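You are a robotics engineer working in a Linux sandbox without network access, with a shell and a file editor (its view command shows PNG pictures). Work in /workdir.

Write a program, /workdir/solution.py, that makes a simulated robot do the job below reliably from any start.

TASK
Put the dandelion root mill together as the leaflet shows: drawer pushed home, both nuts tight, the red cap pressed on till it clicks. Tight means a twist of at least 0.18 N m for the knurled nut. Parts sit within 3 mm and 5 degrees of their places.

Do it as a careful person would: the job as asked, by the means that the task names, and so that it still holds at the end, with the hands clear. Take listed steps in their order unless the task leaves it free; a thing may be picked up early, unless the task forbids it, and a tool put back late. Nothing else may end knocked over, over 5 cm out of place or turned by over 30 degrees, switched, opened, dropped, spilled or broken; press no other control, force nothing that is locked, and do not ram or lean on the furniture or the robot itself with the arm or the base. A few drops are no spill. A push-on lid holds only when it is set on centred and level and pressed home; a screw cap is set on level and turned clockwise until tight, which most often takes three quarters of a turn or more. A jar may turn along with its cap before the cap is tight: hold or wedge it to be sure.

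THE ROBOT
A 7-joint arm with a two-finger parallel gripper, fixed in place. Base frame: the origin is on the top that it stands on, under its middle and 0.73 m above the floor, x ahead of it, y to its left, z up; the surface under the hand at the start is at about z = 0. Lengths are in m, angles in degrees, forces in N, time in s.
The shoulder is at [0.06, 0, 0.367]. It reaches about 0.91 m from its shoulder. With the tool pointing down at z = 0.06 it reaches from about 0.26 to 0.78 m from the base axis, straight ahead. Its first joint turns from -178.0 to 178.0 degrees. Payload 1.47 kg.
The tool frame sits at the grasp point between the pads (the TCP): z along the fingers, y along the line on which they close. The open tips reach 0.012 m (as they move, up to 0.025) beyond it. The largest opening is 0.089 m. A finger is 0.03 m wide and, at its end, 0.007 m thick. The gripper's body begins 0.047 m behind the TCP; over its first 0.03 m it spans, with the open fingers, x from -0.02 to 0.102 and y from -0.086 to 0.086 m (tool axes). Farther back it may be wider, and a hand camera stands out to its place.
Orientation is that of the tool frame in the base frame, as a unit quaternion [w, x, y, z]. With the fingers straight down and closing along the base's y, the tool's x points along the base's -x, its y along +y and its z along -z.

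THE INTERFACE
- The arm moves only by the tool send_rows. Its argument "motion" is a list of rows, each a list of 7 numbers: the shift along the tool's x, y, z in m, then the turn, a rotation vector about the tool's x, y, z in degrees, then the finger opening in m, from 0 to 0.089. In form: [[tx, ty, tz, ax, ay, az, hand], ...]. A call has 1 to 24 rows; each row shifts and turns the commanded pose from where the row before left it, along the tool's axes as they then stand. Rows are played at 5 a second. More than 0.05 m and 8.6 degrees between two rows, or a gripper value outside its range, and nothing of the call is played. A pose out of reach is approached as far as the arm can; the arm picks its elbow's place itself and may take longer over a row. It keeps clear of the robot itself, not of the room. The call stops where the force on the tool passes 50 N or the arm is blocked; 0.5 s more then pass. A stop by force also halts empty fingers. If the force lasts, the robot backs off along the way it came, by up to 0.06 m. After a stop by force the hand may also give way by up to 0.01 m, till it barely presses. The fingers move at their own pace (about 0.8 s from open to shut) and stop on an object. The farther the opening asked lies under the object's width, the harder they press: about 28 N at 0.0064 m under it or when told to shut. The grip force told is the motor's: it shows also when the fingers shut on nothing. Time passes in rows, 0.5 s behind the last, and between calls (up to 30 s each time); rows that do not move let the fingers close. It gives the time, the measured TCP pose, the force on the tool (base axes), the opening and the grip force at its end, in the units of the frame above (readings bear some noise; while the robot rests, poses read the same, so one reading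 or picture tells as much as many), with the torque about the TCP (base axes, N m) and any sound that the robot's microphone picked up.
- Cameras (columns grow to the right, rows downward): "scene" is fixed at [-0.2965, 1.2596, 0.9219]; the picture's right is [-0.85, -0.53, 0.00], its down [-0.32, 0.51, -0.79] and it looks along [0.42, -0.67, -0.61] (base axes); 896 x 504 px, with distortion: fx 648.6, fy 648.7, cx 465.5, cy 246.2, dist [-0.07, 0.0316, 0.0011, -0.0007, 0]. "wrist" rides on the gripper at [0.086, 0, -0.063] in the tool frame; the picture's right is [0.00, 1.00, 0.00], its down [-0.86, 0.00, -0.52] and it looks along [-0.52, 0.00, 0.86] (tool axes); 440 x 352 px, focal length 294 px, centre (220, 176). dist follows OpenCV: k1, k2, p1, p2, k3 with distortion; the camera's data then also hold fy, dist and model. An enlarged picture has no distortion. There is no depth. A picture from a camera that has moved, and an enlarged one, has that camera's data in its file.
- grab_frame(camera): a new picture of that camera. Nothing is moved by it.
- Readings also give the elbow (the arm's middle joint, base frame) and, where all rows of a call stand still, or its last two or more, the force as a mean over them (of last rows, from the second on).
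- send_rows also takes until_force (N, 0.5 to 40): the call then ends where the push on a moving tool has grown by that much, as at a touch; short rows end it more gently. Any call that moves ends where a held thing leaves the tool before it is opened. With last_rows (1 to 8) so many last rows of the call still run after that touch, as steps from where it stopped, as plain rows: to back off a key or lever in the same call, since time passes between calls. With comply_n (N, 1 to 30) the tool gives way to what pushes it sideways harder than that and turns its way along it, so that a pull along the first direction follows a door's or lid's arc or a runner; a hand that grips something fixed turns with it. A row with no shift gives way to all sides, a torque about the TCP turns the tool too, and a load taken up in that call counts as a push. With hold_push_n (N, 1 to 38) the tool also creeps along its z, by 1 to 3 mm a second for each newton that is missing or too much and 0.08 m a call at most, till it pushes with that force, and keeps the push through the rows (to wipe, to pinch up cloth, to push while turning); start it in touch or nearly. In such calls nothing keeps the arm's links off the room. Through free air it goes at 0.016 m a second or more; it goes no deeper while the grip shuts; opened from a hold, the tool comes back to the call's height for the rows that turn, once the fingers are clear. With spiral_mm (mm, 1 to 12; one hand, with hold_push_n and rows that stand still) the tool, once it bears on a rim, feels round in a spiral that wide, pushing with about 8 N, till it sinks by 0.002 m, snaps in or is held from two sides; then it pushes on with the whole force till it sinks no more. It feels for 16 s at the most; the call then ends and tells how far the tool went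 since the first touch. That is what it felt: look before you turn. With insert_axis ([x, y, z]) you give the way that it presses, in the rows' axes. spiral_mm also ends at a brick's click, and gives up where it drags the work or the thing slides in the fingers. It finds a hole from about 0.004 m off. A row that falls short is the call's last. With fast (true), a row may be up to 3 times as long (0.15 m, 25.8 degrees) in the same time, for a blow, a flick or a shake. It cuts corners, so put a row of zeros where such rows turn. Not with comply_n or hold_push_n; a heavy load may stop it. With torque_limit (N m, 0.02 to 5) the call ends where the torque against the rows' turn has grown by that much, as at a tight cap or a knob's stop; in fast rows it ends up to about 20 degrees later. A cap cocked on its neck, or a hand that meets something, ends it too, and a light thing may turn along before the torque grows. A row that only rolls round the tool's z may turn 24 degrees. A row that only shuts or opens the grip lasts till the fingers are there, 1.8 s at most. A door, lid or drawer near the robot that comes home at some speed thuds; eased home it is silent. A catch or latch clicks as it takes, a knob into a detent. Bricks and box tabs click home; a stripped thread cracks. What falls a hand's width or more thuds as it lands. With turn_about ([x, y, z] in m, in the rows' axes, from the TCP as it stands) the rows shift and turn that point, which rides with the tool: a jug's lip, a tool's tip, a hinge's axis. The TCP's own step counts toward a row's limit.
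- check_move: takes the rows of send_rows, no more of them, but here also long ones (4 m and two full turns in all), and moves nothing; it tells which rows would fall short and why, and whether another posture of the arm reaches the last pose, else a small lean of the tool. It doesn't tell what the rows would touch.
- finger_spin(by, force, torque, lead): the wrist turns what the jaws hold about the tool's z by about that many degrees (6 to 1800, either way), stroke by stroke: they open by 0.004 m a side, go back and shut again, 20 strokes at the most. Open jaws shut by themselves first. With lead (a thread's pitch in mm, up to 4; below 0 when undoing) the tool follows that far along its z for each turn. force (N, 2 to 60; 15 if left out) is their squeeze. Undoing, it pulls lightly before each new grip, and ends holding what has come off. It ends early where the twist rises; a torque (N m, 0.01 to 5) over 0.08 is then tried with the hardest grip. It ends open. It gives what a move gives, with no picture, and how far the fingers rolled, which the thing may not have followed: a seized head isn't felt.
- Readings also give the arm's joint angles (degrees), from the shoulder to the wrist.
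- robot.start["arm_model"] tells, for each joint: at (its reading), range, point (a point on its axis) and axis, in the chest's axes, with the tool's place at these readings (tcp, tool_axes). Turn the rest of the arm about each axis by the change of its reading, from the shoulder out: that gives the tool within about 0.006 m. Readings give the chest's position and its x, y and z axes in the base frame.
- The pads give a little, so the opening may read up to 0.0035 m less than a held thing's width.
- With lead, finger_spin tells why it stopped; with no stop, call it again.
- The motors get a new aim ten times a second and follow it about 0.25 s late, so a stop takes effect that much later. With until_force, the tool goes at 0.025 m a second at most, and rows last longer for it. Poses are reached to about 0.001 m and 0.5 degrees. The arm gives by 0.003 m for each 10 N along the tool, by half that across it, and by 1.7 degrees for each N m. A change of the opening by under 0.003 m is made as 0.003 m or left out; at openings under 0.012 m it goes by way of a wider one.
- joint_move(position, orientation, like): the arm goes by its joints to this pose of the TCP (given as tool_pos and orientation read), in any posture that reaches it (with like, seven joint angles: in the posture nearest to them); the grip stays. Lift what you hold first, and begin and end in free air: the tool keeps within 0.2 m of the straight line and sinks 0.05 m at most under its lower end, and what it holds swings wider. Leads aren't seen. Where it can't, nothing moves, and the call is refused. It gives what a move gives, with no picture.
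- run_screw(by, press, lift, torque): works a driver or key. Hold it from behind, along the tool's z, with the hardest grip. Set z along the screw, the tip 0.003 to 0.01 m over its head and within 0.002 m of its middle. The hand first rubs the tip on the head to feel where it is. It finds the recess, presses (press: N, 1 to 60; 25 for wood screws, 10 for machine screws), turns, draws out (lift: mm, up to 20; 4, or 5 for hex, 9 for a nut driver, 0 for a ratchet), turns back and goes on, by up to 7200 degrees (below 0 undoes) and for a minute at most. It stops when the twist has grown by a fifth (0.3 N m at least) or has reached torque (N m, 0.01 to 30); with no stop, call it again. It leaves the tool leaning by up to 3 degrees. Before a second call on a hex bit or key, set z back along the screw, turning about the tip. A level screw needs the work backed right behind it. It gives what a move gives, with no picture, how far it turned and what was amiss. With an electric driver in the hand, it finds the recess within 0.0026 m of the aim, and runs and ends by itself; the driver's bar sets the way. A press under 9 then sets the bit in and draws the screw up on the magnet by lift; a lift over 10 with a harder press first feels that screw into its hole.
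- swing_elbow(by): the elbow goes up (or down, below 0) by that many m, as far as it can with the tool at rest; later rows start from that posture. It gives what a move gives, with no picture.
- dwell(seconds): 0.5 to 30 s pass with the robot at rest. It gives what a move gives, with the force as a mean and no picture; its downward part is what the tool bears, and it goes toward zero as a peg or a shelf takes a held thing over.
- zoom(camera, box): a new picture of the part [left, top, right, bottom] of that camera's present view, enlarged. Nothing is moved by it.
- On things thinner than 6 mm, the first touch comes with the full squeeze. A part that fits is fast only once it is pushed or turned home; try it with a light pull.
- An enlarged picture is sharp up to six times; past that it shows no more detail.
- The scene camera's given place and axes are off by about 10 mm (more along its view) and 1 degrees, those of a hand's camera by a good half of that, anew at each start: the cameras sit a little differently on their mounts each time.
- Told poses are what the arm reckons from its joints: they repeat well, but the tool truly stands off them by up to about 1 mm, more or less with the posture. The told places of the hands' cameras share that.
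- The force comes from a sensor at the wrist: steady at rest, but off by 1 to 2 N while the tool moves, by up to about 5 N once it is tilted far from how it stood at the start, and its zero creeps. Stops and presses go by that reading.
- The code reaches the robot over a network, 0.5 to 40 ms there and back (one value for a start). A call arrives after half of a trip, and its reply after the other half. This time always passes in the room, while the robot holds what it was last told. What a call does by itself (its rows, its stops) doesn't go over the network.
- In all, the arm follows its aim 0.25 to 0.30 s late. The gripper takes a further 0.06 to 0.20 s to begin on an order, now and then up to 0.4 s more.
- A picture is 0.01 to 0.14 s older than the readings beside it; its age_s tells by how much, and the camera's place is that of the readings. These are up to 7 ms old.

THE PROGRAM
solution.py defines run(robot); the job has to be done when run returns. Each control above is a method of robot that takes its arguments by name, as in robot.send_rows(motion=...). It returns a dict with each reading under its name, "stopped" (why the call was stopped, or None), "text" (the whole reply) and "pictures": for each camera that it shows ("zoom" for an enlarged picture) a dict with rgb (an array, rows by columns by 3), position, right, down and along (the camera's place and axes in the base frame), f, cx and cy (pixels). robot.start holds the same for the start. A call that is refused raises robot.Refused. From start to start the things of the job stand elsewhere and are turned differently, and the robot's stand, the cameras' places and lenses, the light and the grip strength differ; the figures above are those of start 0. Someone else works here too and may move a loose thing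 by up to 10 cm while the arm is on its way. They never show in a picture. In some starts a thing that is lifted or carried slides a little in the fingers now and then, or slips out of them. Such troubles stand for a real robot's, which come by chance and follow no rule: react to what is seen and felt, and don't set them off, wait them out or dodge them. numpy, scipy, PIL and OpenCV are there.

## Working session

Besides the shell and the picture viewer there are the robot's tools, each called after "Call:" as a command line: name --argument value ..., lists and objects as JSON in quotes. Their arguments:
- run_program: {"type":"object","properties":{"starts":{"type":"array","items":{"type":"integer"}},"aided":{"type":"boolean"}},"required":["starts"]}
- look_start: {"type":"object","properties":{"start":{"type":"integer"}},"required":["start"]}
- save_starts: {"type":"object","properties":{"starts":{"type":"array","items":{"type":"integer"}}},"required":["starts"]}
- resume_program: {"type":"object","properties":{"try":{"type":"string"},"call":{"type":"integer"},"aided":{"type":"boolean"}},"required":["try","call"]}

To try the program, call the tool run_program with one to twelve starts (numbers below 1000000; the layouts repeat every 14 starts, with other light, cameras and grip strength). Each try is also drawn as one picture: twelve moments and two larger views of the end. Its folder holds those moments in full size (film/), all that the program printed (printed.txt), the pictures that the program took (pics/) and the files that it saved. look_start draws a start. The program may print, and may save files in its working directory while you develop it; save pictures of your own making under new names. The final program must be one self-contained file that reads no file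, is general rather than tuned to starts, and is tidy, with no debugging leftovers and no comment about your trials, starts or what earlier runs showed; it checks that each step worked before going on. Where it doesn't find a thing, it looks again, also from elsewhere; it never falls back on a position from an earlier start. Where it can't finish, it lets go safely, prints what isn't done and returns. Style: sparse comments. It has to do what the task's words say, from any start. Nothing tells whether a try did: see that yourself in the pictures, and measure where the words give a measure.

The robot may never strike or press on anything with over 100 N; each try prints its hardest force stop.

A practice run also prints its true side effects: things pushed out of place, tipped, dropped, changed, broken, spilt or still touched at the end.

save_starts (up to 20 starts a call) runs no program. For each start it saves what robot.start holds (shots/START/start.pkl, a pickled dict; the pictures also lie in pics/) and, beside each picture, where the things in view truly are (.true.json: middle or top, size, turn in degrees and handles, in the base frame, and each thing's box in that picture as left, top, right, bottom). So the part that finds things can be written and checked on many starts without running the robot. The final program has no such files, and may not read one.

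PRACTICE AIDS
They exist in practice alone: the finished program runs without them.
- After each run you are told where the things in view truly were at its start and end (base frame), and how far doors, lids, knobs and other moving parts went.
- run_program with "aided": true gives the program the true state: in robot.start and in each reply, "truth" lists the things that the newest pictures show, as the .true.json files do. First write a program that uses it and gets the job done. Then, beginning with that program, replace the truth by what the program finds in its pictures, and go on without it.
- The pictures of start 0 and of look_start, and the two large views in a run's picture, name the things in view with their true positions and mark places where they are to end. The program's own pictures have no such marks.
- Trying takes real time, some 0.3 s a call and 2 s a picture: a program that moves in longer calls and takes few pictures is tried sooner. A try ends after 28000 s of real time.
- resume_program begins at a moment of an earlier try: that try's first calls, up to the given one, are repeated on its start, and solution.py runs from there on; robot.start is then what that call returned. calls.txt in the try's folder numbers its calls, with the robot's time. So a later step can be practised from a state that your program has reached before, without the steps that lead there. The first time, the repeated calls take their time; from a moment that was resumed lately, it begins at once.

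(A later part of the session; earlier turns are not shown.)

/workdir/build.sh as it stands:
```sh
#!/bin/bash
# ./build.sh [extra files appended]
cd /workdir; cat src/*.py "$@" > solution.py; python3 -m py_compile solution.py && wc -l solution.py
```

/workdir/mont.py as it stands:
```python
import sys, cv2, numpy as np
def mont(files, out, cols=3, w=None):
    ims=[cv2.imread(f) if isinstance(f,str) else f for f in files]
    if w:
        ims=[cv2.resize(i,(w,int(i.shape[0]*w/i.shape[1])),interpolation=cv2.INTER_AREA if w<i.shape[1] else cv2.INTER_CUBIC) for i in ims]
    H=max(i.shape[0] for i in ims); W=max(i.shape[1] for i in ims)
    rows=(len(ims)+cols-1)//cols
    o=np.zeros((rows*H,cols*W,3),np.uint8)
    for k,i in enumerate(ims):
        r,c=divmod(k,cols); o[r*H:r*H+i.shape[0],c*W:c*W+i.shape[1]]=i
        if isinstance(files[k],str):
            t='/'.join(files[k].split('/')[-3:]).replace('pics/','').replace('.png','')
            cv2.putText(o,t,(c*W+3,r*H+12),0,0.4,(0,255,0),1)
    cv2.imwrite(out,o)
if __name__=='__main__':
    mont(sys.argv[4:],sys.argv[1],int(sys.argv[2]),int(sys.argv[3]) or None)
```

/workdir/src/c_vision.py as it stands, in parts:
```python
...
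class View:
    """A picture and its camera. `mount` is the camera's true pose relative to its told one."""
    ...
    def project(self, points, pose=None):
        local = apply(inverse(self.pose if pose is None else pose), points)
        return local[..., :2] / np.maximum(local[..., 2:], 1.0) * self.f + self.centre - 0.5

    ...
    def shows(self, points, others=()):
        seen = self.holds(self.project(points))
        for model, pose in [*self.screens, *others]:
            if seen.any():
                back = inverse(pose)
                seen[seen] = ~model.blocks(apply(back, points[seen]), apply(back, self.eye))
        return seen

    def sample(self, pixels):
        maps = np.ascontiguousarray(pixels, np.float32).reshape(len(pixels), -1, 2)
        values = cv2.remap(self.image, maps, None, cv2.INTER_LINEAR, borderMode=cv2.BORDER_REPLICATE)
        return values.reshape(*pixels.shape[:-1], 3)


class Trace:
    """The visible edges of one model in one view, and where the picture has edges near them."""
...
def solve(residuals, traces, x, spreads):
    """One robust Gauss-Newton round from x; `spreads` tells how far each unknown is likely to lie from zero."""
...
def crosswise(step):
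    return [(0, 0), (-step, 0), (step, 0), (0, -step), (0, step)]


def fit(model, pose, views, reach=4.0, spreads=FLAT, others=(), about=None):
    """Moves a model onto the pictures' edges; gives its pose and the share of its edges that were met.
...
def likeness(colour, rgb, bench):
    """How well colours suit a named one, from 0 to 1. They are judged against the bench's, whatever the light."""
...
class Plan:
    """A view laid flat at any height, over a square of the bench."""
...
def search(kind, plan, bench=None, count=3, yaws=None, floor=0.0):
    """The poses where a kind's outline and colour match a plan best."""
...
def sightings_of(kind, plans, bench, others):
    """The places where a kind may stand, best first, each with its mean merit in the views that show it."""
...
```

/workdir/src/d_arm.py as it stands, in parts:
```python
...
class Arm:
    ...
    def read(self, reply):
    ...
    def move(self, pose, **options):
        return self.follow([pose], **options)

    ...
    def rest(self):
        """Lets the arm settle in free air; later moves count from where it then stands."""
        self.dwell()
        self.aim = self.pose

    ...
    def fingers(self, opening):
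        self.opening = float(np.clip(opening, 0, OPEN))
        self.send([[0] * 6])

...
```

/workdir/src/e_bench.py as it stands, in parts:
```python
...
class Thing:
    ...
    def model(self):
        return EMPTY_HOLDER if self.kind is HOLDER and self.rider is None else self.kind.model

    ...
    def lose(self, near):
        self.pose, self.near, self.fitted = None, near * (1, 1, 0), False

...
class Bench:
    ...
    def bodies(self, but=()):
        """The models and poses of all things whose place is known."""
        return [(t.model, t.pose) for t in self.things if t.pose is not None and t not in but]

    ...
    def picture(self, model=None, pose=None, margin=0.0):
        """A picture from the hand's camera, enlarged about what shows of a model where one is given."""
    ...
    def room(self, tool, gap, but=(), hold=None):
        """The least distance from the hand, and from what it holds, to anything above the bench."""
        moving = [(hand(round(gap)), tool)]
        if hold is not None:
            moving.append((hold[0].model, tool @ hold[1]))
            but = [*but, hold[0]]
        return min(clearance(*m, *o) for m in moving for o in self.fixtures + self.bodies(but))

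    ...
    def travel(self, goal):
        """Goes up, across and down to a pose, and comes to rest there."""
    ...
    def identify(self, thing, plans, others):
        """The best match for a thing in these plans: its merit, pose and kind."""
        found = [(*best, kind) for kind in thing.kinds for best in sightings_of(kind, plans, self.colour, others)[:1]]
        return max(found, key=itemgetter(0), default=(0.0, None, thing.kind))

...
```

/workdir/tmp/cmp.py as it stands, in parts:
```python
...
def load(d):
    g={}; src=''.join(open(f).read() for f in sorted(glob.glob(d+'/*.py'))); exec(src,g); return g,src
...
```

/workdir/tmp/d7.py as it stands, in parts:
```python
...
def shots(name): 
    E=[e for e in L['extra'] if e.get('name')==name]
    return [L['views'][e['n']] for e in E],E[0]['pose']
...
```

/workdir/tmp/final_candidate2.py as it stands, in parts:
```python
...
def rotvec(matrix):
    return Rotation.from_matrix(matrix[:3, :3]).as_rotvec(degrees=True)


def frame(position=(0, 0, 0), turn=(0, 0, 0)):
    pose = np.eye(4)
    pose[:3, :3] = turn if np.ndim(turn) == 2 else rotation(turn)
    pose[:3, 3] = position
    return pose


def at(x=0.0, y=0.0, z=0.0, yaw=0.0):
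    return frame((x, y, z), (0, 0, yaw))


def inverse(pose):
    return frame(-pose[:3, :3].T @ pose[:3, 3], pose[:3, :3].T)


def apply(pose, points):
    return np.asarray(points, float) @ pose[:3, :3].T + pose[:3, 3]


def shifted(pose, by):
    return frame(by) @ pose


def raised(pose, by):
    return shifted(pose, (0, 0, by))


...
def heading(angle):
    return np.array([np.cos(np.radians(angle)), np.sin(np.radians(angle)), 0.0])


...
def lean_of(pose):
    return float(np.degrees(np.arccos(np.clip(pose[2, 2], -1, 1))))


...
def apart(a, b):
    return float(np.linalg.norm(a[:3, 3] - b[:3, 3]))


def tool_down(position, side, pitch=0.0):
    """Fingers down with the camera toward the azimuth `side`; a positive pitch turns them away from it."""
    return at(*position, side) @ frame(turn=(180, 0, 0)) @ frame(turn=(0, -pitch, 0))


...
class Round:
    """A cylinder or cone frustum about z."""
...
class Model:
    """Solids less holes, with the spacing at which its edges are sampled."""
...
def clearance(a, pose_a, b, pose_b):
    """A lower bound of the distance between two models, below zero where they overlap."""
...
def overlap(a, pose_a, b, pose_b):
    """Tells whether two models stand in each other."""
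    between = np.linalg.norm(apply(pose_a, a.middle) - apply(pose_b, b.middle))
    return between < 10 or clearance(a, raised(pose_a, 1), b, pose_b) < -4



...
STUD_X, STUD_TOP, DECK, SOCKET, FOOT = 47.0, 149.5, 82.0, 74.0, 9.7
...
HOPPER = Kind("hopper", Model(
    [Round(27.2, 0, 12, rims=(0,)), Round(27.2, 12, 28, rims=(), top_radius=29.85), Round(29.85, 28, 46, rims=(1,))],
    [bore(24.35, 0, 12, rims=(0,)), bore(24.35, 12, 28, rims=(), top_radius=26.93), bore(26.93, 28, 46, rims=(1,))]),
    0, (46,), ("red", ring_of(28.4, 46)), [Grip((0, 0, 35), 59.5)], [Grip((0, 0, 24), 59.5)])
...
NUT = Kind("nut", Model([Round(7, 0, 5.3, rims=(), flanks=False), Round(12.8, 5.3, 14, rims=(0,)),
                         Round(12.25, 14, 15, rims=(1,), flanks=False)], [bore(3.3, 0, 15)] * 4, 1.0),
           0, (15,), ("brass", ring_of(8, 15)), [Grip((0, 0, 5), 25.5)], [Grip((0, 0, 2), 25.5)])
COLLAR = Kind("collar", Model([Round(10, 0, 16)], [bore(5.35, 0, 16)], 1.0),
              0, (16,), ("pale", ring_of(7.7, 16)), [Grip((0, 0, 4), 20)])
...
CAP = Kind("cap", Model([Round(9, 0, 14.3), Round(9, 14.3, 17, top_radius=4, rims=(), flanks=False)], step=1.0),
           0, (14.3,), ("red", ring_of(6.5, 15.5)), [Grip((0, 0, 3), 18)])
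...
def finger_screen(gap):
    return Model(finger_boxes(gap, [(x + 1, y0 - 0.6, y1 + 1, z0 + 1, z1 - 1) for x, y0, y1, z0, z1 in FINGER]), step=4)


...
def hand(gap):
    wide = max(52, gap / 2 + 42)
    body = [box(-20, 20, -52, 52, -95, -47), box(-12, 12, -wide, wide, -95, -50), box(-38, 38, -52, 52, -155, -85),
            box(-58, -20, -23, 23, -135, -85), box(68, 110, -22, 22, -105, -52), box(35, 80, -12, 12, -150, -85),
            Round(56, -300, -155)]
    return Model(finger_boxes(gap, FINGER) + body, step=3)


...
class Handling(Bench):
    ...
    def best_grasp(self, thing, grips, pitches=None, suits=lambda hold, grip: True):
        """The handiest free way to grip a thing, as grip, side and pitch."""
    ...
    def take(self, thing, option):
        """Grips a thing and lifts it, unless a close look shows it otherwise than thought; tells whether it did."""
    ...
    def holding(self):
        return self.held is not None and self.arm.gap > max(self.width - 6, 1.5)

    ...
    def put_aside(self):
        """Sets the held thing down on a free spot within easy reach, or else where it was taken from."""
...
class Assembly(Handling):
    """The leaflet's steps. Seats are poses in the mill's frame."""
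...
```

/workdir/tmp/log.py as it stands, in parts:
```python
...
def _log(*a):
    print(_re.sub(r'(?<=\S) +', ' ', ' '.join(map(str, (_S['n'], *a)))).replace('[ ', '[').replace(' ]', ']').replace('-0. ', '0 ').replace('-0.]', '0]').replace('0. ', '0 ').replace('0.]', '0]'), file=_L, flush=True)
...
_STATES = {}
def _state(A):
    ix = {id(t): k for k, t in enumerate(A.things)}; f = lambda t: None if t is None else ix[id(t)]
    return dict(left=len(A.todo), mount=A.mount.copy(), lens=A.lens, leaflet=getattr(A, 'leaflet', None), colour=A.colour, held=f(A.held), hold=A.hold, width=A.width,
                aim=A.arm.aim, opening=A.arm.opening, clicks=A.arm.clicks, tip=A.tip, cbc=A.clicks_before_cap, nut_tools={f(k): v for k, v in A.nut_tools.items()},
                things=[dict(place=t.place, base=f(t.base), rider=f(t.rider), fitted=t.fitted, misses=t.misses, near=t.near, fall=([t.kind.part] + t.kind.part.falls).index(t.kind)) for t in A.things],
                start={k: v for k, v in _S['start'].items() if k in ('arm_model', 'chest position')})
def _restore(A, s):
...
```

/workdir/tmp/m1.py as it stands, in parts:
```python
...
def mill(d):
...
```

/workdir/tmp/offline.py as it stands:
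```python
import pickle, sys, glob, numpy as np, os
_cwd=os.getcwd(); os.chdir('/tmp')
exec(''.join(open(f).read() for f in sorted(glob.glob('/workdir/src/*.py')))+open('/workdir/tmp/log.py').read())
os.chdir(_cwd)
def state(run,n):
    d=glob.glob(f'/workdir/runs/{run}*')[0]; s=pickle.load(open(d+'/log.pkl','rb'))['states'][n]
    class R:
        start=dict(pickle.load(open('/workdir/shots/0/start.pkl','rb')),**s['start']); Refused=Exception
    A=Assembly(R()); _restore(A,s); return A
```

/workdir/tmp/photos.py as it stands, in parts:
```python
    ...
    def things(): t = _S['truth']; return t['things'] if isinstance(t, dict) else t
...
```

```bash
cd /workdir && cat > tmp/p1.py <<'P'
exec(open('/workdir/tmp/offline.py').read())
import json, cv2, time
A = state('048_start115', 152)
d = '/workdir/runs/047_start115/pics/'
nums = sorted(int(f.split('_')[0]) for f in os.listdir(d) if f.endswith('zoom.png'))
nums = [n for n in nums if n >= 172]
def pic(n):
    j = json.load(open(d + f'{n:03d}_zoom.json')); j['rgb'] = cv2.imread(d + f'{n:03d}_zoom.png')[:, :, ::-1]; return j
plans = []
for k in range(0, 4 * 17, 4):
    t = [pic(n) for n in nums[k:k + 4]]
    whole = dict(t[0], rgb=np.vstack([np.hstack([t[0]['rgb'], t[1]['rgb']]), np.hstack([t[2]['rgb'], t[3]['rgb']])]))
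    v = View(whole, A.mount); v.screens = [(finger_screen(0), v.told @ inverse(A.lens))]
    plans.append(Plan(v, v.eye, 420))
pickle.dump([dict(pic=p.view.picture) for p in plans], open('/workdir/tmp/p115.pkl', 'wb'))
A.hopper.lose(np.array([350., 230, 0]))
others = A.fixtures + A.bodies()
for n in (1, 4, 9, 17):
    t0 = time.time()
    for kind in A.hopper.kinds:
        s = sightings_of(kind, plans[:n], A.colour, others)
        print(n, round(lean_of(kind.rest)), [(round(m, 2), apply(p, kind.model.middle).round()) for m, p in s[:2]])
    print('t', round(time.time() - t0))
ims = []
for p in plans[:4]:
    c = p.view.project(np.array([389., 233, 36])).astype(int)
    im = np.pad(p.view.picture['rgb'], ((100, 100), (100, 100), (0, 0)))[c[1]:c[1] + 200, c[0]:c[0] + 200, ::-1]
    ims.append(cv2.resize(im, None, fx=1.5, fy=1.5, interpolation=cv2.INTER_CUBIC) if im.size else np.zeros((300, 300, 3), np.uint8))
from mont import mont
mont(ims, '/workdir/tmp/v115.png', 4)
P
./py tmp/p1.py
```

```text
1 0 []
1 83 [(0.33, array([387., 233.,  30.])), (0.33, array([391., 236.,  30.]))]
1 90 [(0.36, array([390., 232.,  30.])), (0.33, array([380., 261.,  30.]))]
1 180 []
t 8
4 0 []
4 83 [(0.29, array([391., 236.,  30.])), (0.28, array([387., 233.,  30.]))]
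4 90 [(0.29, array([390., 232.,  30.])), (0.24, array([394., 234.,  30.]))]
4 180 []
t 31
9 0 []
9 83 [(0.33, array([390., 226.,  30.])), (0.29, array([391., 236.,  30.]))]
9 90 [(0.29, array([390., 232.,  30.])), (0.28, array([382., 232.,  30.]))]
9 180 []
t 90
17 0 []
17 83 [(0.31, array([390., 226.,  30.])), (0.29, array([391., 236.,  30.]))]
17 90 [(0.42, array([985., 405.,  30.])), (0.4, array([986., 408.,  30.]))]
17 180 []
t 179
```

View /workdir/tmp/v115.png

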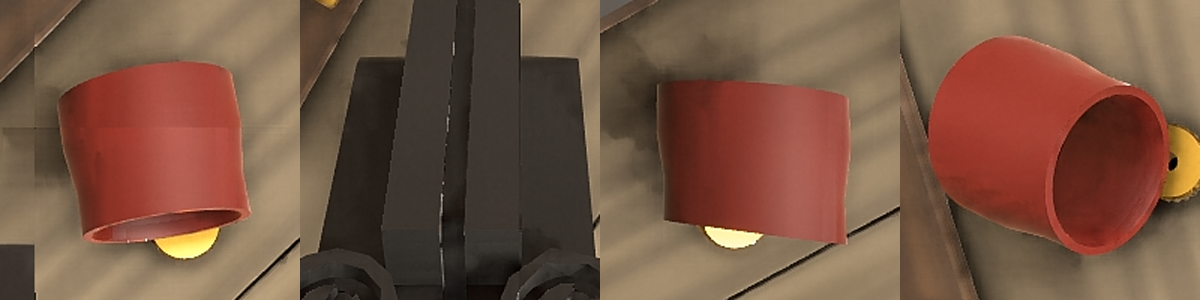

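```bash
cd /workdir && cat > tmp/prop.py <<'P'

# ======== dev: lays parts on one another and photographs them
_NM = {'hopper': 'mill hopper', 'bridge': 'bearing bridge', 'nut': 'knurled nut', 'collar': 'spacer collar', 'cap': 'spindle cap', 'crank': 'mill crank', 'spindle': 'burr spindle', 'ring burr': 'ring burr', 'drawer': 'grounds drawer'}
def _things(): t = _S.get('truth') or []; return t['things'] if isinstance(t, dict) else t
def _prop(A):
    arm = A.arm; shots = []; rng = np.random.default_rng(int(abs(A.mount[:3, 3].sum()) * 1e4))
    order = [A.drawer, A.burr, A.spindle, A.hopper, A.bridge, *A.nuts, A.collar, A.crank, A.cap]; used = set()
    for k, thing in enumerate(order):
        if thing in used or thing.pose is None or (thing is A.drawer and rng.random() < 0.5): continue
        try:
            small = thing.kind in (NUT, COLLAR, CAP)
            targets = [t for t in order[k + 1:] if t not in used and t.pose is not None and t is not A.spindle and t.kind is not HOPPER and not small]
            extra = ['foot'] + ['holder'] * (k > 2 and 'holder' not in used) + ['deck'] * (small and 'deck' not in used)
            targets = targets + extra if len(targets) < 5 else targets
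            ok = False
            for _ in range(3):
                option = A.best_grasp(thing, thing.kind.grips)
                if option is None: break
                ok = A.take(thing, option)
                if ok: break
            if not ok: continue
            best = None
            for _ in range(150):
                target = targets[rng.integers(len(targets))]; r = np.linalg.norm((thing.model.cloud - thing.model.middle)[:, :2], axis=1).max()
                if target == 'foot': c, top = apply(A.mill.pose, [(rng.uniform(-70, 70), -84, 0), (-79, rng.uniform(-70, 50), 0), (79, rng.uniform(-70, 50), 0)][rng.integers(3)]), FOOT; off = 0.3 * r
                elif target == 'deck': c, top = apply(A.mill.pose, (rng.uniform(-45, 45), rng.choice([-38, 40]), 0)), DECK; off = 2
                elif target == 'holder': c, top = A.holder.middle * (1, 1, 0), 20; off = 15 if small else 35
                else: c, top = target.middle * (1, 1, 0), target.kind.height; off = rng.uniform(0.4, 0.8) * (45 if thing is A.spindle else r)
                place = c + heading(rng.uniform(0, 360)) * off
                pitch = -70 if thing is A.spindle else rng.choice([0, 0, -40, -70]) if thing in (A.hopper, A.burr) or small else 0
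                tool = tool_down(place, rng.uniform(0, 360), pitch)
                tool = shifted(tool, (place - apply(tool @ A.hold, thing.model.middle)) * (1, 1, 0))
                low = min(apply(tool @ A.hold, thing.model.cloud)[:, 2].min(), apply(tool, hand(round(A.width + 15)).cloud)[:, 2].min())
                tool = raised(tool, top + rng.uniform(5, 25) - low)
                if all(arm.chain.solve(raised(tool, u)) is not None for u in (0, 120)) and all(A.room(raised(tool, u), A.width + 15, hold=(thing, A.hold)) > 4 for u in (0, 50, 100)):
                    best = tool; break
            if best is None: A.put_aside(); continue
            A.travel(raised(best, 100)); arm.move(best, step=8, until_force=5)
            if not A.holding(): _log('slipped')
            arm.fingers(A.width + 15); A.held = None; arm.move(raised(arm.aim, 120), step=15); arm.rest()
            used.add(target); thing.lose(place); near = thing.near
            n0 = _S['n']; _STATES[n0] = _pk.loads(_pk.dumps(_state(A)))
            views = []; found = []
            for spot in [near] + [near + heading(a) * 130 for a in (0, 120, 240)]:
                for p in A.plans([spot], (330, 380)):
                    views.append(dict(pic=dict(p.view.picture), tool=arm.pose, gap=arm.gap))
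                A.picture(); found += [t for t in _things() if t['name'] == _NM[thing.kind.name]]
            if not found: _log('not in view', thing.kind.name); continue
            t = min(found, key=lambda t: np.linalg.norm(np.array(t['centre']) * 1000 - near)); c = np.array(t['centre']) * 1000
            _log('== PROP', n0, thing.kind.name, 'on', target if isinstance(target, str) else target.kind.name, 'centre', c, 'tilt', t.get('tilt'), 'off', c - near)
            shots.append(dict(n=n0, index=A.things.index(thing), truth=t, views=views, on=target if isinstance(target, str) else target.kind.name))
            A.fixtures.append((Model([Round(thing.model.radius, 0, c[2] * 2)], step=4), at(*c[:2])))
        except Exception:
            _log(_tb.format_exc()[-400:])
            if A.held is not None: arm.fingers(70); A.held = None; thing.pose = None
    _pk.dump(shots, open('prop.pkl', 'wb'))
_i2 = Assembly.__init__
def _i3(self, robot):
    _i2(self, robot); self.todo = self.todo[:2] + [('prop', lambda: _prop(self))]
Assembly.__init__ = _i3
P
./build.sh tmp/log.py tmp/prop.py
```

```text
2114 solution.py
```

Call:
run_program --starts '[0,1,2,3,5,8]' --aided true

```text
start 0: the program ran to its end; ended at 308 s after 250 calls; force stops 0; side effects: none; picture: runs/049_start0/film.png
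truly, at the start (base frame, m): grounds drawer middle [0.231, 0.592, 0.024], turned 56.0 degrees; ring burr middle [0.293, 0.183, 0.011], turned 175.0 degrees; burr spindle middle [0.494, 0.381, 0.073], turned -105.0 degrees; mill hopper middle [0.486, 0.571, 0.023], turned -77.0 degrees; bearing bridge middle [0.397, 0.141, 0.01], turned -107.0 degrees; spacer collar middle [0.268, 0.701, 0.008], turned -103.0 degrees; mill crank middle [0.192, 0.334, 0.017], turned 146.0 degrees; knurled nut middle [0.203, 0.099, 0.008], turned -96.0 degrees; knurled nut middle [0.289, 0.113, 0.008], turned 96.0 degrees; spindle cap middle [0.357, 0.721, 0.009], turned 24.0 degrees
truly, at the end (base frame, m): grounds drawer middle [0.361, 0.175, 0.037], turned -95.0 degrees; ring burr middle [0.293, 0.183, 0.011], turned 175.0 degrees; burr spindle middle [0.278, 0.65, 0.008], turned 61.0 degrees; mill hopper middle [0.287, 0.107, 0.023], turned -84.0 degrees; bearing bridge middle [0.397, 0.141, 0.01], turned -107.0 degrees; spacer collar middle [0.264, 0.7, 0.008], turned -109.0 degrees; mill crank middle [0.502, 0.444, 0.017], turned 22.0 degrees; knurled nut middle [0.203, 0.099, 0.008], turned -96.0 degrees; knurled nut middle [0.289, 0.113, 0.008], turned 96.0 degrees; spindle cap middle [0.357, 0.721, 0.009], turned 24.0 degrees; spindle holder middle [0.495, 0.38, 0.01], turned -105.0 degrees; mill leaflet middle [0.55, 0.075, 0.133], turned -89.0 degrees
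The mill is put together.

start 1: the program ran to its end; ended at 465 s after 405 calls; force stops 0; side effects: ml hopper on the floor; picture: runs/049_start1/film.png
truly, at the start (base frame, m): grounds drawer middle [0.369, 0.299, 0.024], turned -109.0 degrees; ring burr middle [0.697, -0.23, 0.011], turned 21.0 degrees; burr spindle middle [0.628, 0.07, 0.073], turned -40.0 degrees; mill hopper middle [0.337, 0.011, 0.023], turned -75.0 degrees; bearing bridge middle [0.711, -0.062, 0.01], turned -50.0 degrees; spacer collar middle [0.467, 0.17, 0.008], turned 42.0 degrees; mill crank middle [0.526, -0.263, 0.017], turned -32.0 degrees; knurled nut middle [0.38, -0.057, 0.008], turned -6.0 degrees; knurled nut middle [0.604, -0.358, 0.008], turned 124.0 degrees; spindle cap middle [0.423, -0.097, 0.009], turned 25.0 degrees; flower sign middle [0.24, 0.347, 0.038], turned -45.0 degrees; lettuce sign middle [0.201, 0.307, 0.038], turned -45.0 degrees; spindle holder middle [0.628, 0.07, 0.01], turned -40.0 degrees; leaf sign middle [0.198, 0.389, 0.038], turned -45.0 degrees; sign holder middle [0.199, 0.348, 0.01], turned -45.0 degrees; root sign middle [0.158, 0.349, 0.038], turned -45.0 degrees
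truly, at the end (base frame, m): grounds drawer middle [0.447, 0.183, 0.031], turned -116.0 degrees; ring burr middle [0.649, -0.095, 0.011], turned -25.0 degrees; burr spindle middle [0.551, -0.374, 0.008], turned 44.0 degrees; bearing bridge middle [0.711, -0.062, 0.01], turned -50.0 degrees; mill crank middle [0.499, -0.109, 0.025], turned 101.0 degrees; knurled nut middle [0.63, 0.051, 0.03], turned 113.0 degrees; knurled nut middle [0.603, -0.356, 0.008], turned 124.0 degrees; spindle cap middle [0.46, -0.124, 0.009], turned 58.0 degrees
The mill is put together.

start 2: the program ran to its end; ended at 335 s after 271 calls; force stops 0; side effects: none; picture: runs/049_start2/film.png
truly, at the start (base frame, m): grounds drawer middle [0.312, 0.133, 0.024], turned 157.0 degrees; ring burr middle [0.772, 0.16, 0.011], turned -78.0 degrees; burr spindle middle [0.538, 0.352, 0.073], turned 7.0 degrees; mill hopper middle [0.16, 0.406, 0.023], turned 25.0 degrees; bearing bridge middle [0.531, 0.239, 0.01], turned 28.0 degrees; spacer collar middle [0.008, 0.283, 0.008], turned -77.0 degrees; mill crank middle [0.654, 0.368, 0.017], turned 119.0 degrees; knurled nut middle [0.692, 0.239, 0.008], turned -32.0 degrees; knurled nut middle [0.466, 0.101, 0.008], turned -10.0 degrees; spindle cap middle [0.088, 0.31, 0.009], turned 91.0 degrees; spindle holder middle [0.538, 0.352, 0.01], turned 7.0 degrees; mill leaflet middle [0.686, 0.56, 0.133], turned 1.0 degrees
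truly, at the end (base frame, m): grounds drawer middle [0.312, 0.133, 0.024], turned 157.0 degrees; ring burr middle [0.772, 0.16, 0.011], turned -78.0 degrees; burr spindle middle [0.652, 0.232, 0.008], turned 151.0 degrees; mill hopper middle [0.465, 0.095, 0.023], turned 71.0 degrees; bearing bridge middle [0.511, 0.245, 0.01], turned 32.0 degrees; spacer collar middle [0.538, 0.376, 0.028], turned -33.0 degrees; mill crank middle [0.658, 0.369, 0.017], turned 122.0 degrees; knurled nut middle [0.685, 0.24, 0.01], turned -35.0 degrees; knurled nut middle [0.464, 0.101, 0.008], turned -7.0 degrees; spindle cap middle [0.404, 0.413, 0.09], turned 150.0 degrees; spindle holder middle [0.538, 0.352, 0.01], turned 7.0 degrees
The mill is put together.

start 3: the program ran to its end; ended at 435 s after 365 calls; force stops 0; side effects: none; picture: runs/049_start3/film.png
truly, at the start (base frame, m): grounds drawer middle [0.25, 0.336, 0.024], turned 127.0 degrees; ring burr middle [0.571, 0.224, 0.011], turned -25.0 degrees; burr spindle middle [0.598, 0.385, 0.073], turned 1.0 degrees; mill hopper middle [0.303, 0.204, 0.023], turned -88.0 degrees; bearing bridge middle [0.578, 0.119, 0.01], turned 152.0 degrees; spacer collar middle [0.217, 0.494, 0.008], turned 68.0 degrees; mill crank middle [0.317, 0.493, 0.017], turned 175.0 degrees; knurled nut middle [0.38, 0.205, 0.008], turned 122.0 degrees; knurled nut middle [0.481, 0.207, 0.008], turned 30.0 degrees; spindle cap middle [0.136, 0.363, 0.009], turned -124.0 degrees
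truly, at the end (base frame, m): grounds drawer middle [0.114, 0.345, 0.033], turned -12.0 degrees; ring burr middle [0.493, 0.186, 0.019], turned -103.0 degrees; burr spindle middle [0.631, 0.116, 0.013], turned -36.0 degrees; mill hopper middle [0.218, 0.199, 0.023], turned -86.0 degrees; bearing bridge middle [0.579, 0.123, 0.01], turned 156.0 degrees; spacer collar middle [0.614, 0.382, 0.028], turned 158.0 degrees; mill crank middle [0.384, 0.274, 0.019], turned 152.0 degrees; knurled nut middle [0.433, 0.331, 0.09], turned 5.0 degrees; knurled nut middle [0.482, 0.208, 0.008], turned 29.0 degrees
The mill is put together.

start 5: the program ran to its end; ended at 353 s after 310 calls; force stops 0; side effects: none; picture: runs/049_start5/film.png
truly, at the start (base frame, m): grounds drawer middle [0.344, -0.14, 0.024], turned -20.0 degrees; ring burr middle [0.707, -0.331, 0.011], turned 6.0 degrees; burr spindle middle [0.73, -0.197, 0.073], turned -53.0 degrees; mill hopper middle [0.487, 0.059, 0.023], turned 35.0 degrees; bearing bridge middle [0.608, -0.325, 0.01], turned 33.0 degrees; spacer collar middle [0.336, 0.081, 0.008], turned 151.0 degrees; mill crank middle [0.534, -0.216, 0.017], turned -58.0 degrees; knurled nut middle [0.459, -0.091, 0.008], turned 116.0 degrees; knurled nut middle [0.488, -0.257, 0.008], turned 131.0 degrees; spindle cap middle [0.552, 0.156, 0.009], turned 58.0 degrees
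truly, at the end (base frame, m): grounds drawer middle [0.58, -0.368, 0.034], turned -15.0 degrees; ring burr middle [0.707, -0.331, 0.011], turned 6.0 degrees; burr spindle middle [0.44, -0.311, 0.061], turned -39.0 degrees; mill hopper middle [0.451, -0.1, 0.023], turned 35.0 degrees; bearing bridge middle [0.608, -0.325, 0.01], turned 33.0 degrees; spacer collar middle [0.617, -0.025, 0.09], turned -168.0 degrees; mill crank middle [0.575, 0.149, 0.012], turned -141.0 degrees; knurled nut middle [0.455, -0.094, 0.008], turned 130.0 degrees; knurled nut middle [0.76, -0.139, 0.008], turned -135.0 degrees; spindle cap middle [0.515, 0.19, 0.009], turned 136.0 degrees; lettuce sign middle [0.272, 0.236, 0.038], turned -45.0 degrees; flower sign middle [0.311, 0.276, 0.038], turned -45.0 degrees
The mill is put together.

start 8: the program ran to its end; ended at 381 s after 306 calls; force stops 0; side effects: none; picture: runs/049_start8/film.png
truly, at the start (base frame, m): grounds drawer middle [0.26, 0.197, 0.024], turned 49.0 degrees; ring burr middle [0.708, 0.286, 0.011], turned 110.0 degrees; burr spindle middle [0.592, 0.387, 0.073], turned -8.0 degrees; mill hopper middle [0.155, 0.322, 0.023], turned 87.0 degrees; bearing bridge middle [0.516, 0.122, 0.01], turned 40.0 degrees; spacer collar middle [0.2, 0.452, 0.008], turned 154.0 degrees; mill crank middle [0.733, 0.38, 0.017], turned -151.0 degrees; knurled nut middle [0.429, 0.177, 0.008], turned 67.0 degrees; knurled nut middle [0.645, 0.254, 0.008], turned 45.0 degrees; spindle cap middle [0.29, 0.41, 0.009], turned -101.0 degrees; spindle holder middle [0.592, 0.387, 0.01], turned -8.0 degrees
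truly, at the end (base frame, m): grounds drawer middle [0.26, 0.197, 0.024], turned 49.0 degrees; ring burr middle [0.476, 0.167, 0.011], turned -114.0 degrees; burr spindle middle [0.69, 0.411, 0.008], turned 109.0 degrees; mill hopper middle [0.702, 0.228, 0.023], turned -50.0 degrees; bearing bridge middle [0.517, 0.122, 0.01], turned 40.0 degrees; spacer collar middle [0.646, 0.286, 0.01], turned 168.0 degrees; mill crank middle [0.736, 0.372, 0.017], turned -161.0 degrees; knurled nut middle [0.526, 0.272, 0.008], turned 46.0 degrees; knurled nut middle [0.641, 0.249, 0.008], turned 84.0 degrees; spindle cap middle [0.448, 0.333, 0.09], turned -56.0 degrees; spindle holder middle [0.592, 0.387, 0.01], turned -8.0 degrees
The mill is put together.
```

```bash
cd /workdir; grep -h "PROP\|not in view\|Error" runs/049_*/log.txt | cut -c1-130; cat > tmp/p2.py <<'P'
exec(open('/workdir/tmp/offline.py').read())
import cv2, time
from mont import mont
def cases():
    for d in sorted(glob.glob('/workdir/runs/049_*') + glob.glob('/workdir/runs/050_*')):
        if not os.path.exists(d + '/prop.pkl'): continue
        run = d.split('/')[-1]; L = pickle.load(open(d + '/log.pkl', 'rb'))['states']
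        for s in pickle.load(open(d + '/prop.pkl', 'rb')):
            st = L[s['n']]
            class R:
                start = dict(pickle.load(open('/workdir/shots/0/start.pkl', 'rb')), **st['start']); Refused = Exception
            A = Assembly(R()); _restore(A, st)
            views = [View(v['pic'], A.mount, [(finger_screen(round(v['gap'])), v['tool'])]) for v in s['views']]
            yield f"{run[4:]}:{s['n']}", A, A.things[s['index']], [Plan(v, v.eye, 420) for v in views], s
if __name__ == '__main__':
    ims = []
    for name, A, thing, plans, s in cases():
        c = np.array(s['truth']['centre']) * 1000; v = plans[0].view
        p = v.project(c).astype(int); h = 110 if thing.model.radius > 45 else 70
        im = np.pad(v.picture['rgb'], ((h, h), (h, h), (0, 0)))[max(0, p[1]):p[1] + 2 * h, max(0, p[0]):p[0] + 2 * h, ::-1]
        im = cv2.resize(im, (170, 170)) if im.size else np.zeros((170, 170, 3), np.uint8)
        cv2.putText(im, f"{name[5:]} {s['truth'].get('tilt')}", (2, 12), 0, 0.4, (0, 255, 0), 1); ims.append(im)
    mont(ims, '/workdir/tmp/v.png', 8)
P
./py tmp/p2.py
```

```text
103 == PROP 70 drawer on bridge centre [361. 175. 37.] tilt 14 off [-7.8 -1.6 37.]
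153 == PROP 121 spindle on collar centre [278. 650 8.] tilt 95 off [-8. -31.4 8.]
200 == PROP 168 hopper on nut centre [287. 107. 23.] tilt 0 off [21.6 -15. 23.]
249 == PROP 216 crank on holder centre [502. 444. 17.] tilt 0 off [-1.1 30.3 17.]
159 == PROP 127 drawer on collar centre [447. 183. 31.] tilt 11 off [7.7 -0.9 31.]
209 == PROP 175 ring burr on bridge centre [649. -95. 11.] tilt 180 off [-47.4 -29. 11.]
258 == PROP 226 spindle on nut centre [551. -374. 8.] tilt 95 off [-32.9 -13.3 8.]
305 == PROP 273 hopper on cap centre [-2947. 1196. -700] tilt 90 off [-3380.9 1302.5 -700]
355 == PROP 321 nut on holder centre [630 51. 30] tilt 39 off [5.4 -4.5 30]
404 == PROP 370 crank on foot centre [499. -109. 25.] tilt 13 off [-4.3 -2.3 25.]
99 == PROP 67 spindle on nut centre [652. 232. 8.] tilt 95 off [-47.3 18.9 8.]
147 == PROP 115 hopper on nut centre [465. 95. 23.] tilt 0 off [5.4 -21.8 23.]
211 == PROP 178 collar on holder centre [538. 376. 28.] tilt 0 off [-13.4 14.4 28.]
270 == PROP 238 cap on deck centre [404. 413. 90] tilt 0 off [1.8 -0.7 90]
107 == PROP 74 drawer on cap centre [114. 345. 33.] tilt 15 off [9. 8.4 33.]
158 == PROP 124 ring burr on nut centre [493. 186. 19.] tilt 26 off [6.4 -11. 19.]
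207 == PROP 175 spindle on bridge centre [631. 116. 13.] tilt 90 off [33.7 -7.7 13.]
267 == PROP 233 nut on deck centre [433. 331. 90] tilt 0 off [-0.1 -0.4 90]
316 == PROP 284 collar on holder centre [614. 382. 28.] tilt 0 off [0.7 -2.4 28.]
364 == PROP 331 crank on foot centre [384. 274. 19.] tilt 69 off [4.5 -1.6 19.]
102 == PROP 70 drawer on bridge centre [580 -368. 34.] tilt 16 off [-4.1 -14. 34.]
166 == PROP 134 hopper on nut centre [451. -100 23.] tilt 0 off [5.9 -6.8 23.]
215 == PROP 183 nut on holder centre [760 -139. 8.] tilt 180 off [29.5 41.4 8.]
262 == PROP 230 collar on deck centre [617. -25. 90] tilt 0 off [1.9 4. 90]
309 == PROP 277 crank on cap centre [575. 149. 12.] tilt 90 off [0.9 0.7 12.]
101 == PROP 69 ring burr on bridge centre [476. 167. 11.] tilt 180 off [-34.7 38.2 11.]
151 == PROP 118 spindle on crank centre [690 411. 8.] tilt 95 off [-31.9 15.7 8.]
199 == PROP 167 hopper on nut centre [702. 228. 23.] tilt 0 off [35.6 -14.9 23.]
258 == PROP 226 collar on holder centre [646. 286. 10] tilt 90 off [38.6 -97.9 10]
305 == PROP 273 cap on deck centre [448. 333. 90] tilt 0 off [-3.4 -0.4 90]
```

View /workdir/tmp/v.png

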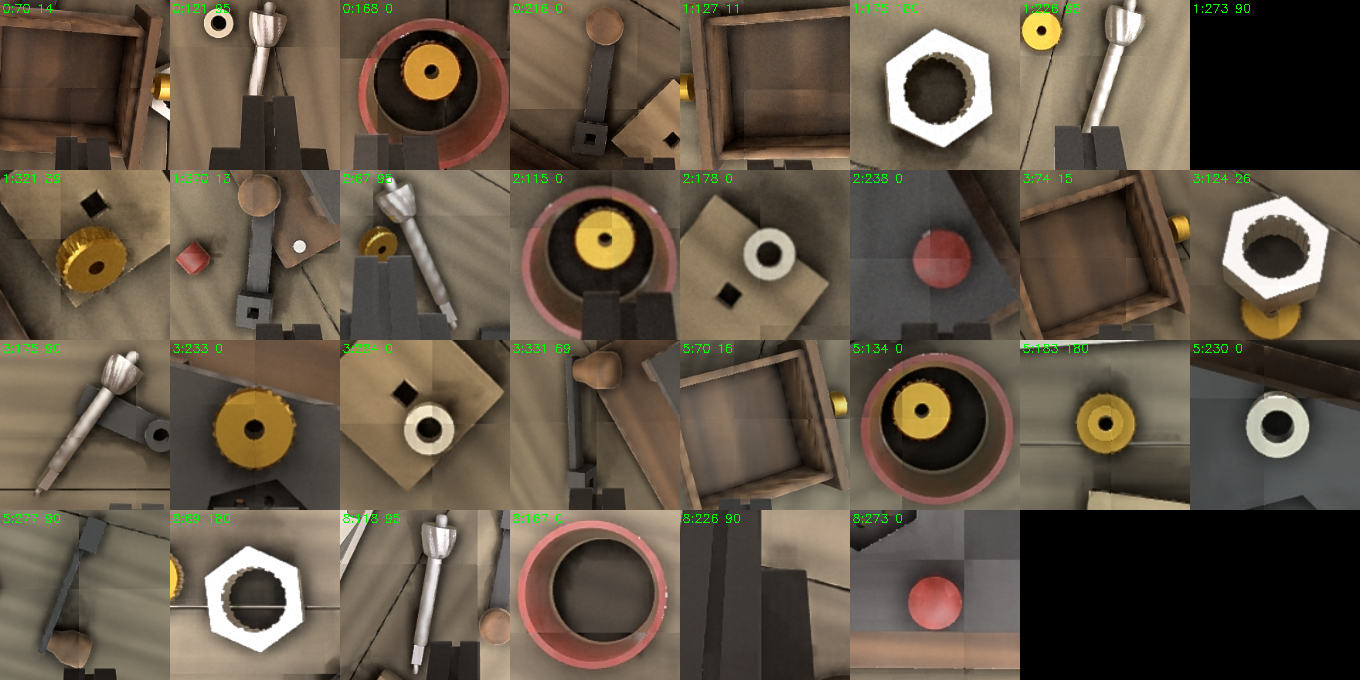

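```bash
cd /workdir; cat > tmp/p3.py <<'P'
__name__ = 'x'; exec(open('/workdir/tmp/p2.py').read())
part = int(sys.argv[1])
for i, (name, A, thing, plans, s) in enumerate(cases()):
    if i % 2 != part: continue
    c = np.array(s['truth']['centre']) * 1000; t0 = time.time(); out = []
    for n in (1, 4):
        merit, pose, kind = A.identify(thing, plans[:n], A.fixtures + A.bodies())
        out.append(f"{merit:.2f} k{lean_of(kind.rest):.0f} err {np.linalg.norm((apply(pose, kind.model.middle) - c)) if pose is not None else -1:.0f}")
        if merit > 0.52: break
    print(name, thing.kind.name, 'on', s['on'], 'tilt', s['truth'].get('tilt'), 'z', c[2], '|', ' | '.join(out), f't{time.time() - t0:.0f}', flush=True)
P
(./py tmp/p3.py 0 > tmp/p3_0.txt 2>&1 & ./py tmp/p3.py 1 > tmp/p3_1.txt 2>&1; wait); sort tmp/p3_?.txt
```

```text
start0:121 spindle on collar tilt 95 z 8.0 | 0.67 k96 err 2 t1
start0:168 hopper on nut tilt 0 z 23.0 | 0.86 k0 err 1 t7
start0:216 crank on holder tilt 0 z 17.0 | 0.76 k0 err 2 t8
start0:70 drawer on bridge tilt 14 z 37.0 | 0.44 k0 err 32 | 0.40 k0 err 32 t41
start1:127 drawer on collar tilt 11 z 31.0 | 0.35 k0 err 7 | 0.40 k0 err 22 t39
start1:175 ring burr on bridge tilt 180 z 11.0 | 0.70 k0 err 1 t3
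start1:226 spindle on nut tilt 95 z 8.0 | 0.75 k96 err 2 t1
start1:273 hopper on cap tilt 90 z -700.0 | 0.00 k0 err -1 | 0.19 k83 err 3736 t31
start1:321 nut on holder tilt 39 z 30.0 | 0.00 k0 err -1 | 0.00 k0 err -1 t15
start1:370 crank on foot tilt 13 z 25.0 | 0.52 k77 err 210 | 0.44 k77 err 210 t33
start2:115 hopper on nut tilt 0 z 23.0 | 0.65 k0 err 2 t8
start2:178 collar on holder tilt 0 z 28.0 | 0.00 k0 err -1 | 0.63 k90 err 234 t5
start2:238 cap on deck tilt 0 z 90.0 | 0.35 k180 err 313 | 0.49 k90 err 338 t9
start2:67 spindle on nut tilt 95 z 8.0 | 0.67 k96 err 3 t1
start3:124 ring burr on nut tilt 26 z 19.0 | 0.42 k0 err 10 | 0.32 k0 err 10 t17
start3:175 spindle on bridge tilt 90 z 13.0 | 0.66 k96 err 2 t1
start3:233 nut on deck tilt 0 z 90.0 | 0.00 k0 err -1 | 0.00 k0 err -1 t15
start3:284 collar on holder tilt 0 z 28.0 | 0.00 k0 err -1 | 0.43 k90 err 309 t5
start3:331 crank on foot tilt 69 z 19.0 | 0.48 k90 err 39 | 0.29 k90 err 29 t39
start3:74 drawer on cap tilt 15 z 33.0 | 0.50 k0 err 10 | 0.40 k0 err 10 t43
start5:134 hopper on nut tilt 0 z 23.0 | 0.84 k0 err 2 t7
start5:183 nut on holder tilt 180 z 8.0 | 0.91 k180 err 3 t4
start5:230 collar on deck tilt 0 z 90.0 | 0.00 k0 err -1 | 0.00 k0 err -1 t5
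start5:277 crank on cap tilt 90 z 12.0 | 0.37 k77 err 2 | 0.57 k77 err 1 t41
start5:70 drawer on bridge tilt 16 z 34.0 | 0.47 k0 err 10 | 0.40 k0 err 10 t45
start8:118 spindle on crank tilt 95 z 8.0 | 0.71 k96 err 3 t1
start8:167 hopper on nut tilt 0 z 23.0 | 0.94 k0 err 2 t6
start8:226 collar on holder tilt 90 z 10.0 | 0.41 k90 err 160 | 0.90 k90 err 1 t6
start8:273 cap on deck tilt 0 z 90.0 | 0.46 k90 err 273 | 0.35 k90 err 201 t10
start8:69 ring burr on bridge tilt 180 z 11.0 | 0.76 k0 err 1 t3
```

```bash
cd /workdir && cat > tmp/p4.py <<'P'
__name__ = 'x'; exec(open('/workdir/tmp/p2.py').read())
def case115():
    A = state('048_start115', 152); A.hopper.lose(np.array([350., 230, 0])); plans = []
    for e in pickle.load(open('/workdir/tmp/p115.pkl', 'rb'))[:4]:
        v = View(e['pic'], A.mount); v.screens = [(finger_screen(0), v.told @ inverse(A.lens))]; plans.append(Plan(v, v.eye, 420))
    return 'start115', A, A.hopper, plans, dict(on='nut', truth=dict(centre=[.389, .233, .036], tilt=108))
def perched_cases():
    yield case115()
    for c in cases():
        if c[0] in 'start0:70 start1:127 start1:321 start1:370 start2:178 start2:238 start3:124 start3:175 start3:233 start3:284 start3:331 start3:74 start5:230 start5:70 start8:273'.split(): yield c
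P
cat > tmp/p5.py <<'P'
exec(open('/workdir/tmp/p4.py').read())
PERCHED = (30, 30, 10, 15, 15, 20)
def rate2(kind, pose, views, bench, others, reach):
    views = [v for v in views if Trace(v, kind.model, pose, others).share > 0.5]
    pose, share = fit(kind.model, pose, views, reach, PERCHED, others, pose @ frame(kind.model.middle))
    spots = apply(pose, kind.paint[1]); painted = [0.5]
    seen = [v.sample(v.project(spots[m])) for v in views for m in [v.shows(spots, others)] if m.any()]
    painted = likeness(kind.paint[0], np.vstack(seen), bench).mean() if seen else 0.5
    return float(share * (0.4 + 0.6 * painted)), pose, kind
def perch(kinds, plans, bench, others, supports):
    found = []; t0 = time.time()
    for kind in kinds:
        middle = np.mean(kind.paint[1], 0)
        turns = [frame(middle, (0, 0, yaw)) @ frame(-middle) for yaw in kind.mistakes]
        for plan in plans:
            for floor in (6, 20, DECK):
                for guess in [g @ turn for g in search(kind, plan, bench, 2, None, floor) for turn in turns]:
                    gaps = [clearance(kind.model, raised(guess, -10), *o) for o in supports]
                    if min(gaps) < 15 and (floor < DECK or gaps[0] < 0):
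                        found.append(rate2(kind, guess, [plan.view], bench, others, 6))
    n = len(found); t1 = time.time(); views = [p.view for p in plans]; out = []
    for merit, pose, kind in sorted(found, key=lambda f: -f[0]):
        if len(out) == 6: break
        if any(k is kind and apart(pose, p) < 4 and np.linalg.norm(rotvec(inverse(p) @ pose)) < 8 for _, p, k in out): continue
        if not any(overlap(kind.model, raised(pose, 4), *o) for o in others): out.append((merit, pose, kind))
    res = []
    for m1, pose, kind in out:
        best = rate2(kind, pose, views, bench, others, 6); m2 = best[0]
        for _ in range(3):
            about = best[1] @ frame(kind.model.middle)
            tried = [rate2(kind, about @ frame(turn=(*t, 0)) @ frame(-kind.model.middle), views, bench, others, 5) for t in crosswise(12)]
            new = max(tried, key=itemgetter(0))
            if new[0] < best[0] + 0.03: break
            best = new
        res.append((*best, m1, m2))
    return sorted(res, key=lambda f: -f[0]), n, t1 - t0, time.time() - t1
part = int(sys.argv[1])
for i, (name, A, thing, plans, s) in enumerate(perched_cases()):
    if i % 2 != part: continue
    c = np.array(s['truth']['centre']) * 1000
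    plans = [Plan(p.view, thing.near, 200) for p in plans]
    res, n, ta, tb = perch(thing.kinds, plans, A.colour, A.fixtures + A.bodies(), A.bodies())
    print(name, thing.kind.name, s['on'], 'tilt', s['truth'].get('tilt'), f'n{n} t{ta:.0f}+{tb:.0f}', ' | '.join(f"{m1:.2f}>{m2:.2f}>{m:.2f} k{lean_of(k.rest):.0f} L{lean_of(p @ k.rest):.0f} e{np.linalg.norm(apply(p @ k.rest, k.part.model.middle) - c):.0f}" for m, p, k, m1, m2 in res[:3]), flush=True)
P
(timeout 570 ./py tmp/p5.py 0 > tmp/p3_0.txt 2>&1 & timeout 570 ./py tmp/p5.py 1 > tmp/p3_1.txt 2>&1; wait); sort tmp/p3_?.txt
```

```text
start0:70 drawer bridge tilt 14 n156 t67+14 0.72>0.53>0.53 k0 L14 e2 | 0.70>0.39>0.44 k0 L14 e28 | 0.70>0.37>0.37 k0 L10 e20
start115 hopper nut tilt 108 n285 t77+8 0.90>0.66>0.66 k90 L112 e3 | 0.79>0.64>0.64 k83 L112 e3 | 0.57>0.39>0.49 k90 L69 e3
start1:127 drawer collar tilt 11 n160 t69+13 0.84>0.66>0.66 k0 L12 e2 | 0.66>0.66>0.66 k0 L12 e2 | 0.60>0.48>0.55 k0 L11 e28
start1:321 nut holder tilt 39 n92 t26+6 0.95>0.81>0.81 k0 L39 e3 | 0.71>0.78>0.78 k0 L39 e3 | 0.90>0.76>0.76 k39 L39 e3
start1:370 crank foot tilt 13 n193 t67+7 0.81>0.76>0.76 k0 L12 e2 | 0.85>0.76>0.76 k0 L12 e2 | 0.81>0.49>0.61 k77 L61 e221
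start2:178 collar holder tilt 0 n52 t10+3 0.93>0.79>0.79 k0 L1 e1 | 0.44>0.42>0.45 k0 L25 e209 | 0.39>0.43>0.43 k0 L14 e254
start2:238 cap deck tilt 0 n199 t16+5 0.92>0.76>0.79 k0 L1 e2 | 0.94>0.78>0.78 k0 L1 e2 | 0.72>0.67>0.67 k180 L180 e2
start3:124 ring burr nut tilt 26 n135 t29+5 0.85>0.75>0.75 k0 L26 e1 | 0.54>0.30>0.74 k0 L26 e1 | 0.41>0.23>0.23 k90 L86 e152
start3:175 spindle bridge tilt 90 n24 t9+10 0.69>0.62>0.62 k96 L90 e4 | 0.65>0.62>0.62 k96 L90 e4 | 0.48>0.59>0.62 k96 L90 e4
start3:233 nut deck tilt 0 n348 t29+9 0.95>0.77>0.81 k0 L0 e2 | 0.94>0.25>0.76 k39 L0 e2 | 0.92>0.75>0.75 k39 L0 e2
start3:284 collar holder tilt 0 n50 t9+6 0.71>0.65>0.65 k0 L0 e1 | 0.62>0.61>0.65 k0 L0 e1 | 0.33>0.18>0.32 k90 L119 e154
start3:331 crank foot tilt 69 n227 t66+11 0.66>0.60>0.60 k77 L69 e2 | 0.64>0.59>0.59 k90 L69 e2 | 0.62>0.34>0.59 k90 L69 e2
start3:74 drawer cap tilt 15 n116 t69+17 0.50>0.33>0.73 k0 L15 e1 | 0.57>0.36>0.73 k0 L15 e1 | 0.44>0.73>0.73 k0 L15 e1
start5:230 collar deck tilt 0 n78 t10+4 0.96>0.62>0.62 k0 L0 e1 | 0.42>0.23>0.23 k90 L117 e5 | 0.41>0.22>0.22 k90 L76 e2
start5:70 drawer bridge tilt 16 n163 t70+17 0.78>0.57>0.64 k0 L16 e2 | 0.65>0.57>0.64 k0 L16 e2 | 0.55>0.64>0.64 k0 L16 e2
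start8:273 cap deck tilt 0 n198 t19+5 0.95>0.83>0.86 k0 L1 e2 | 0.91>0.86>0.86 k0 L1 e2 | 0.83>0.80>0.84 k0 L1 e2
```

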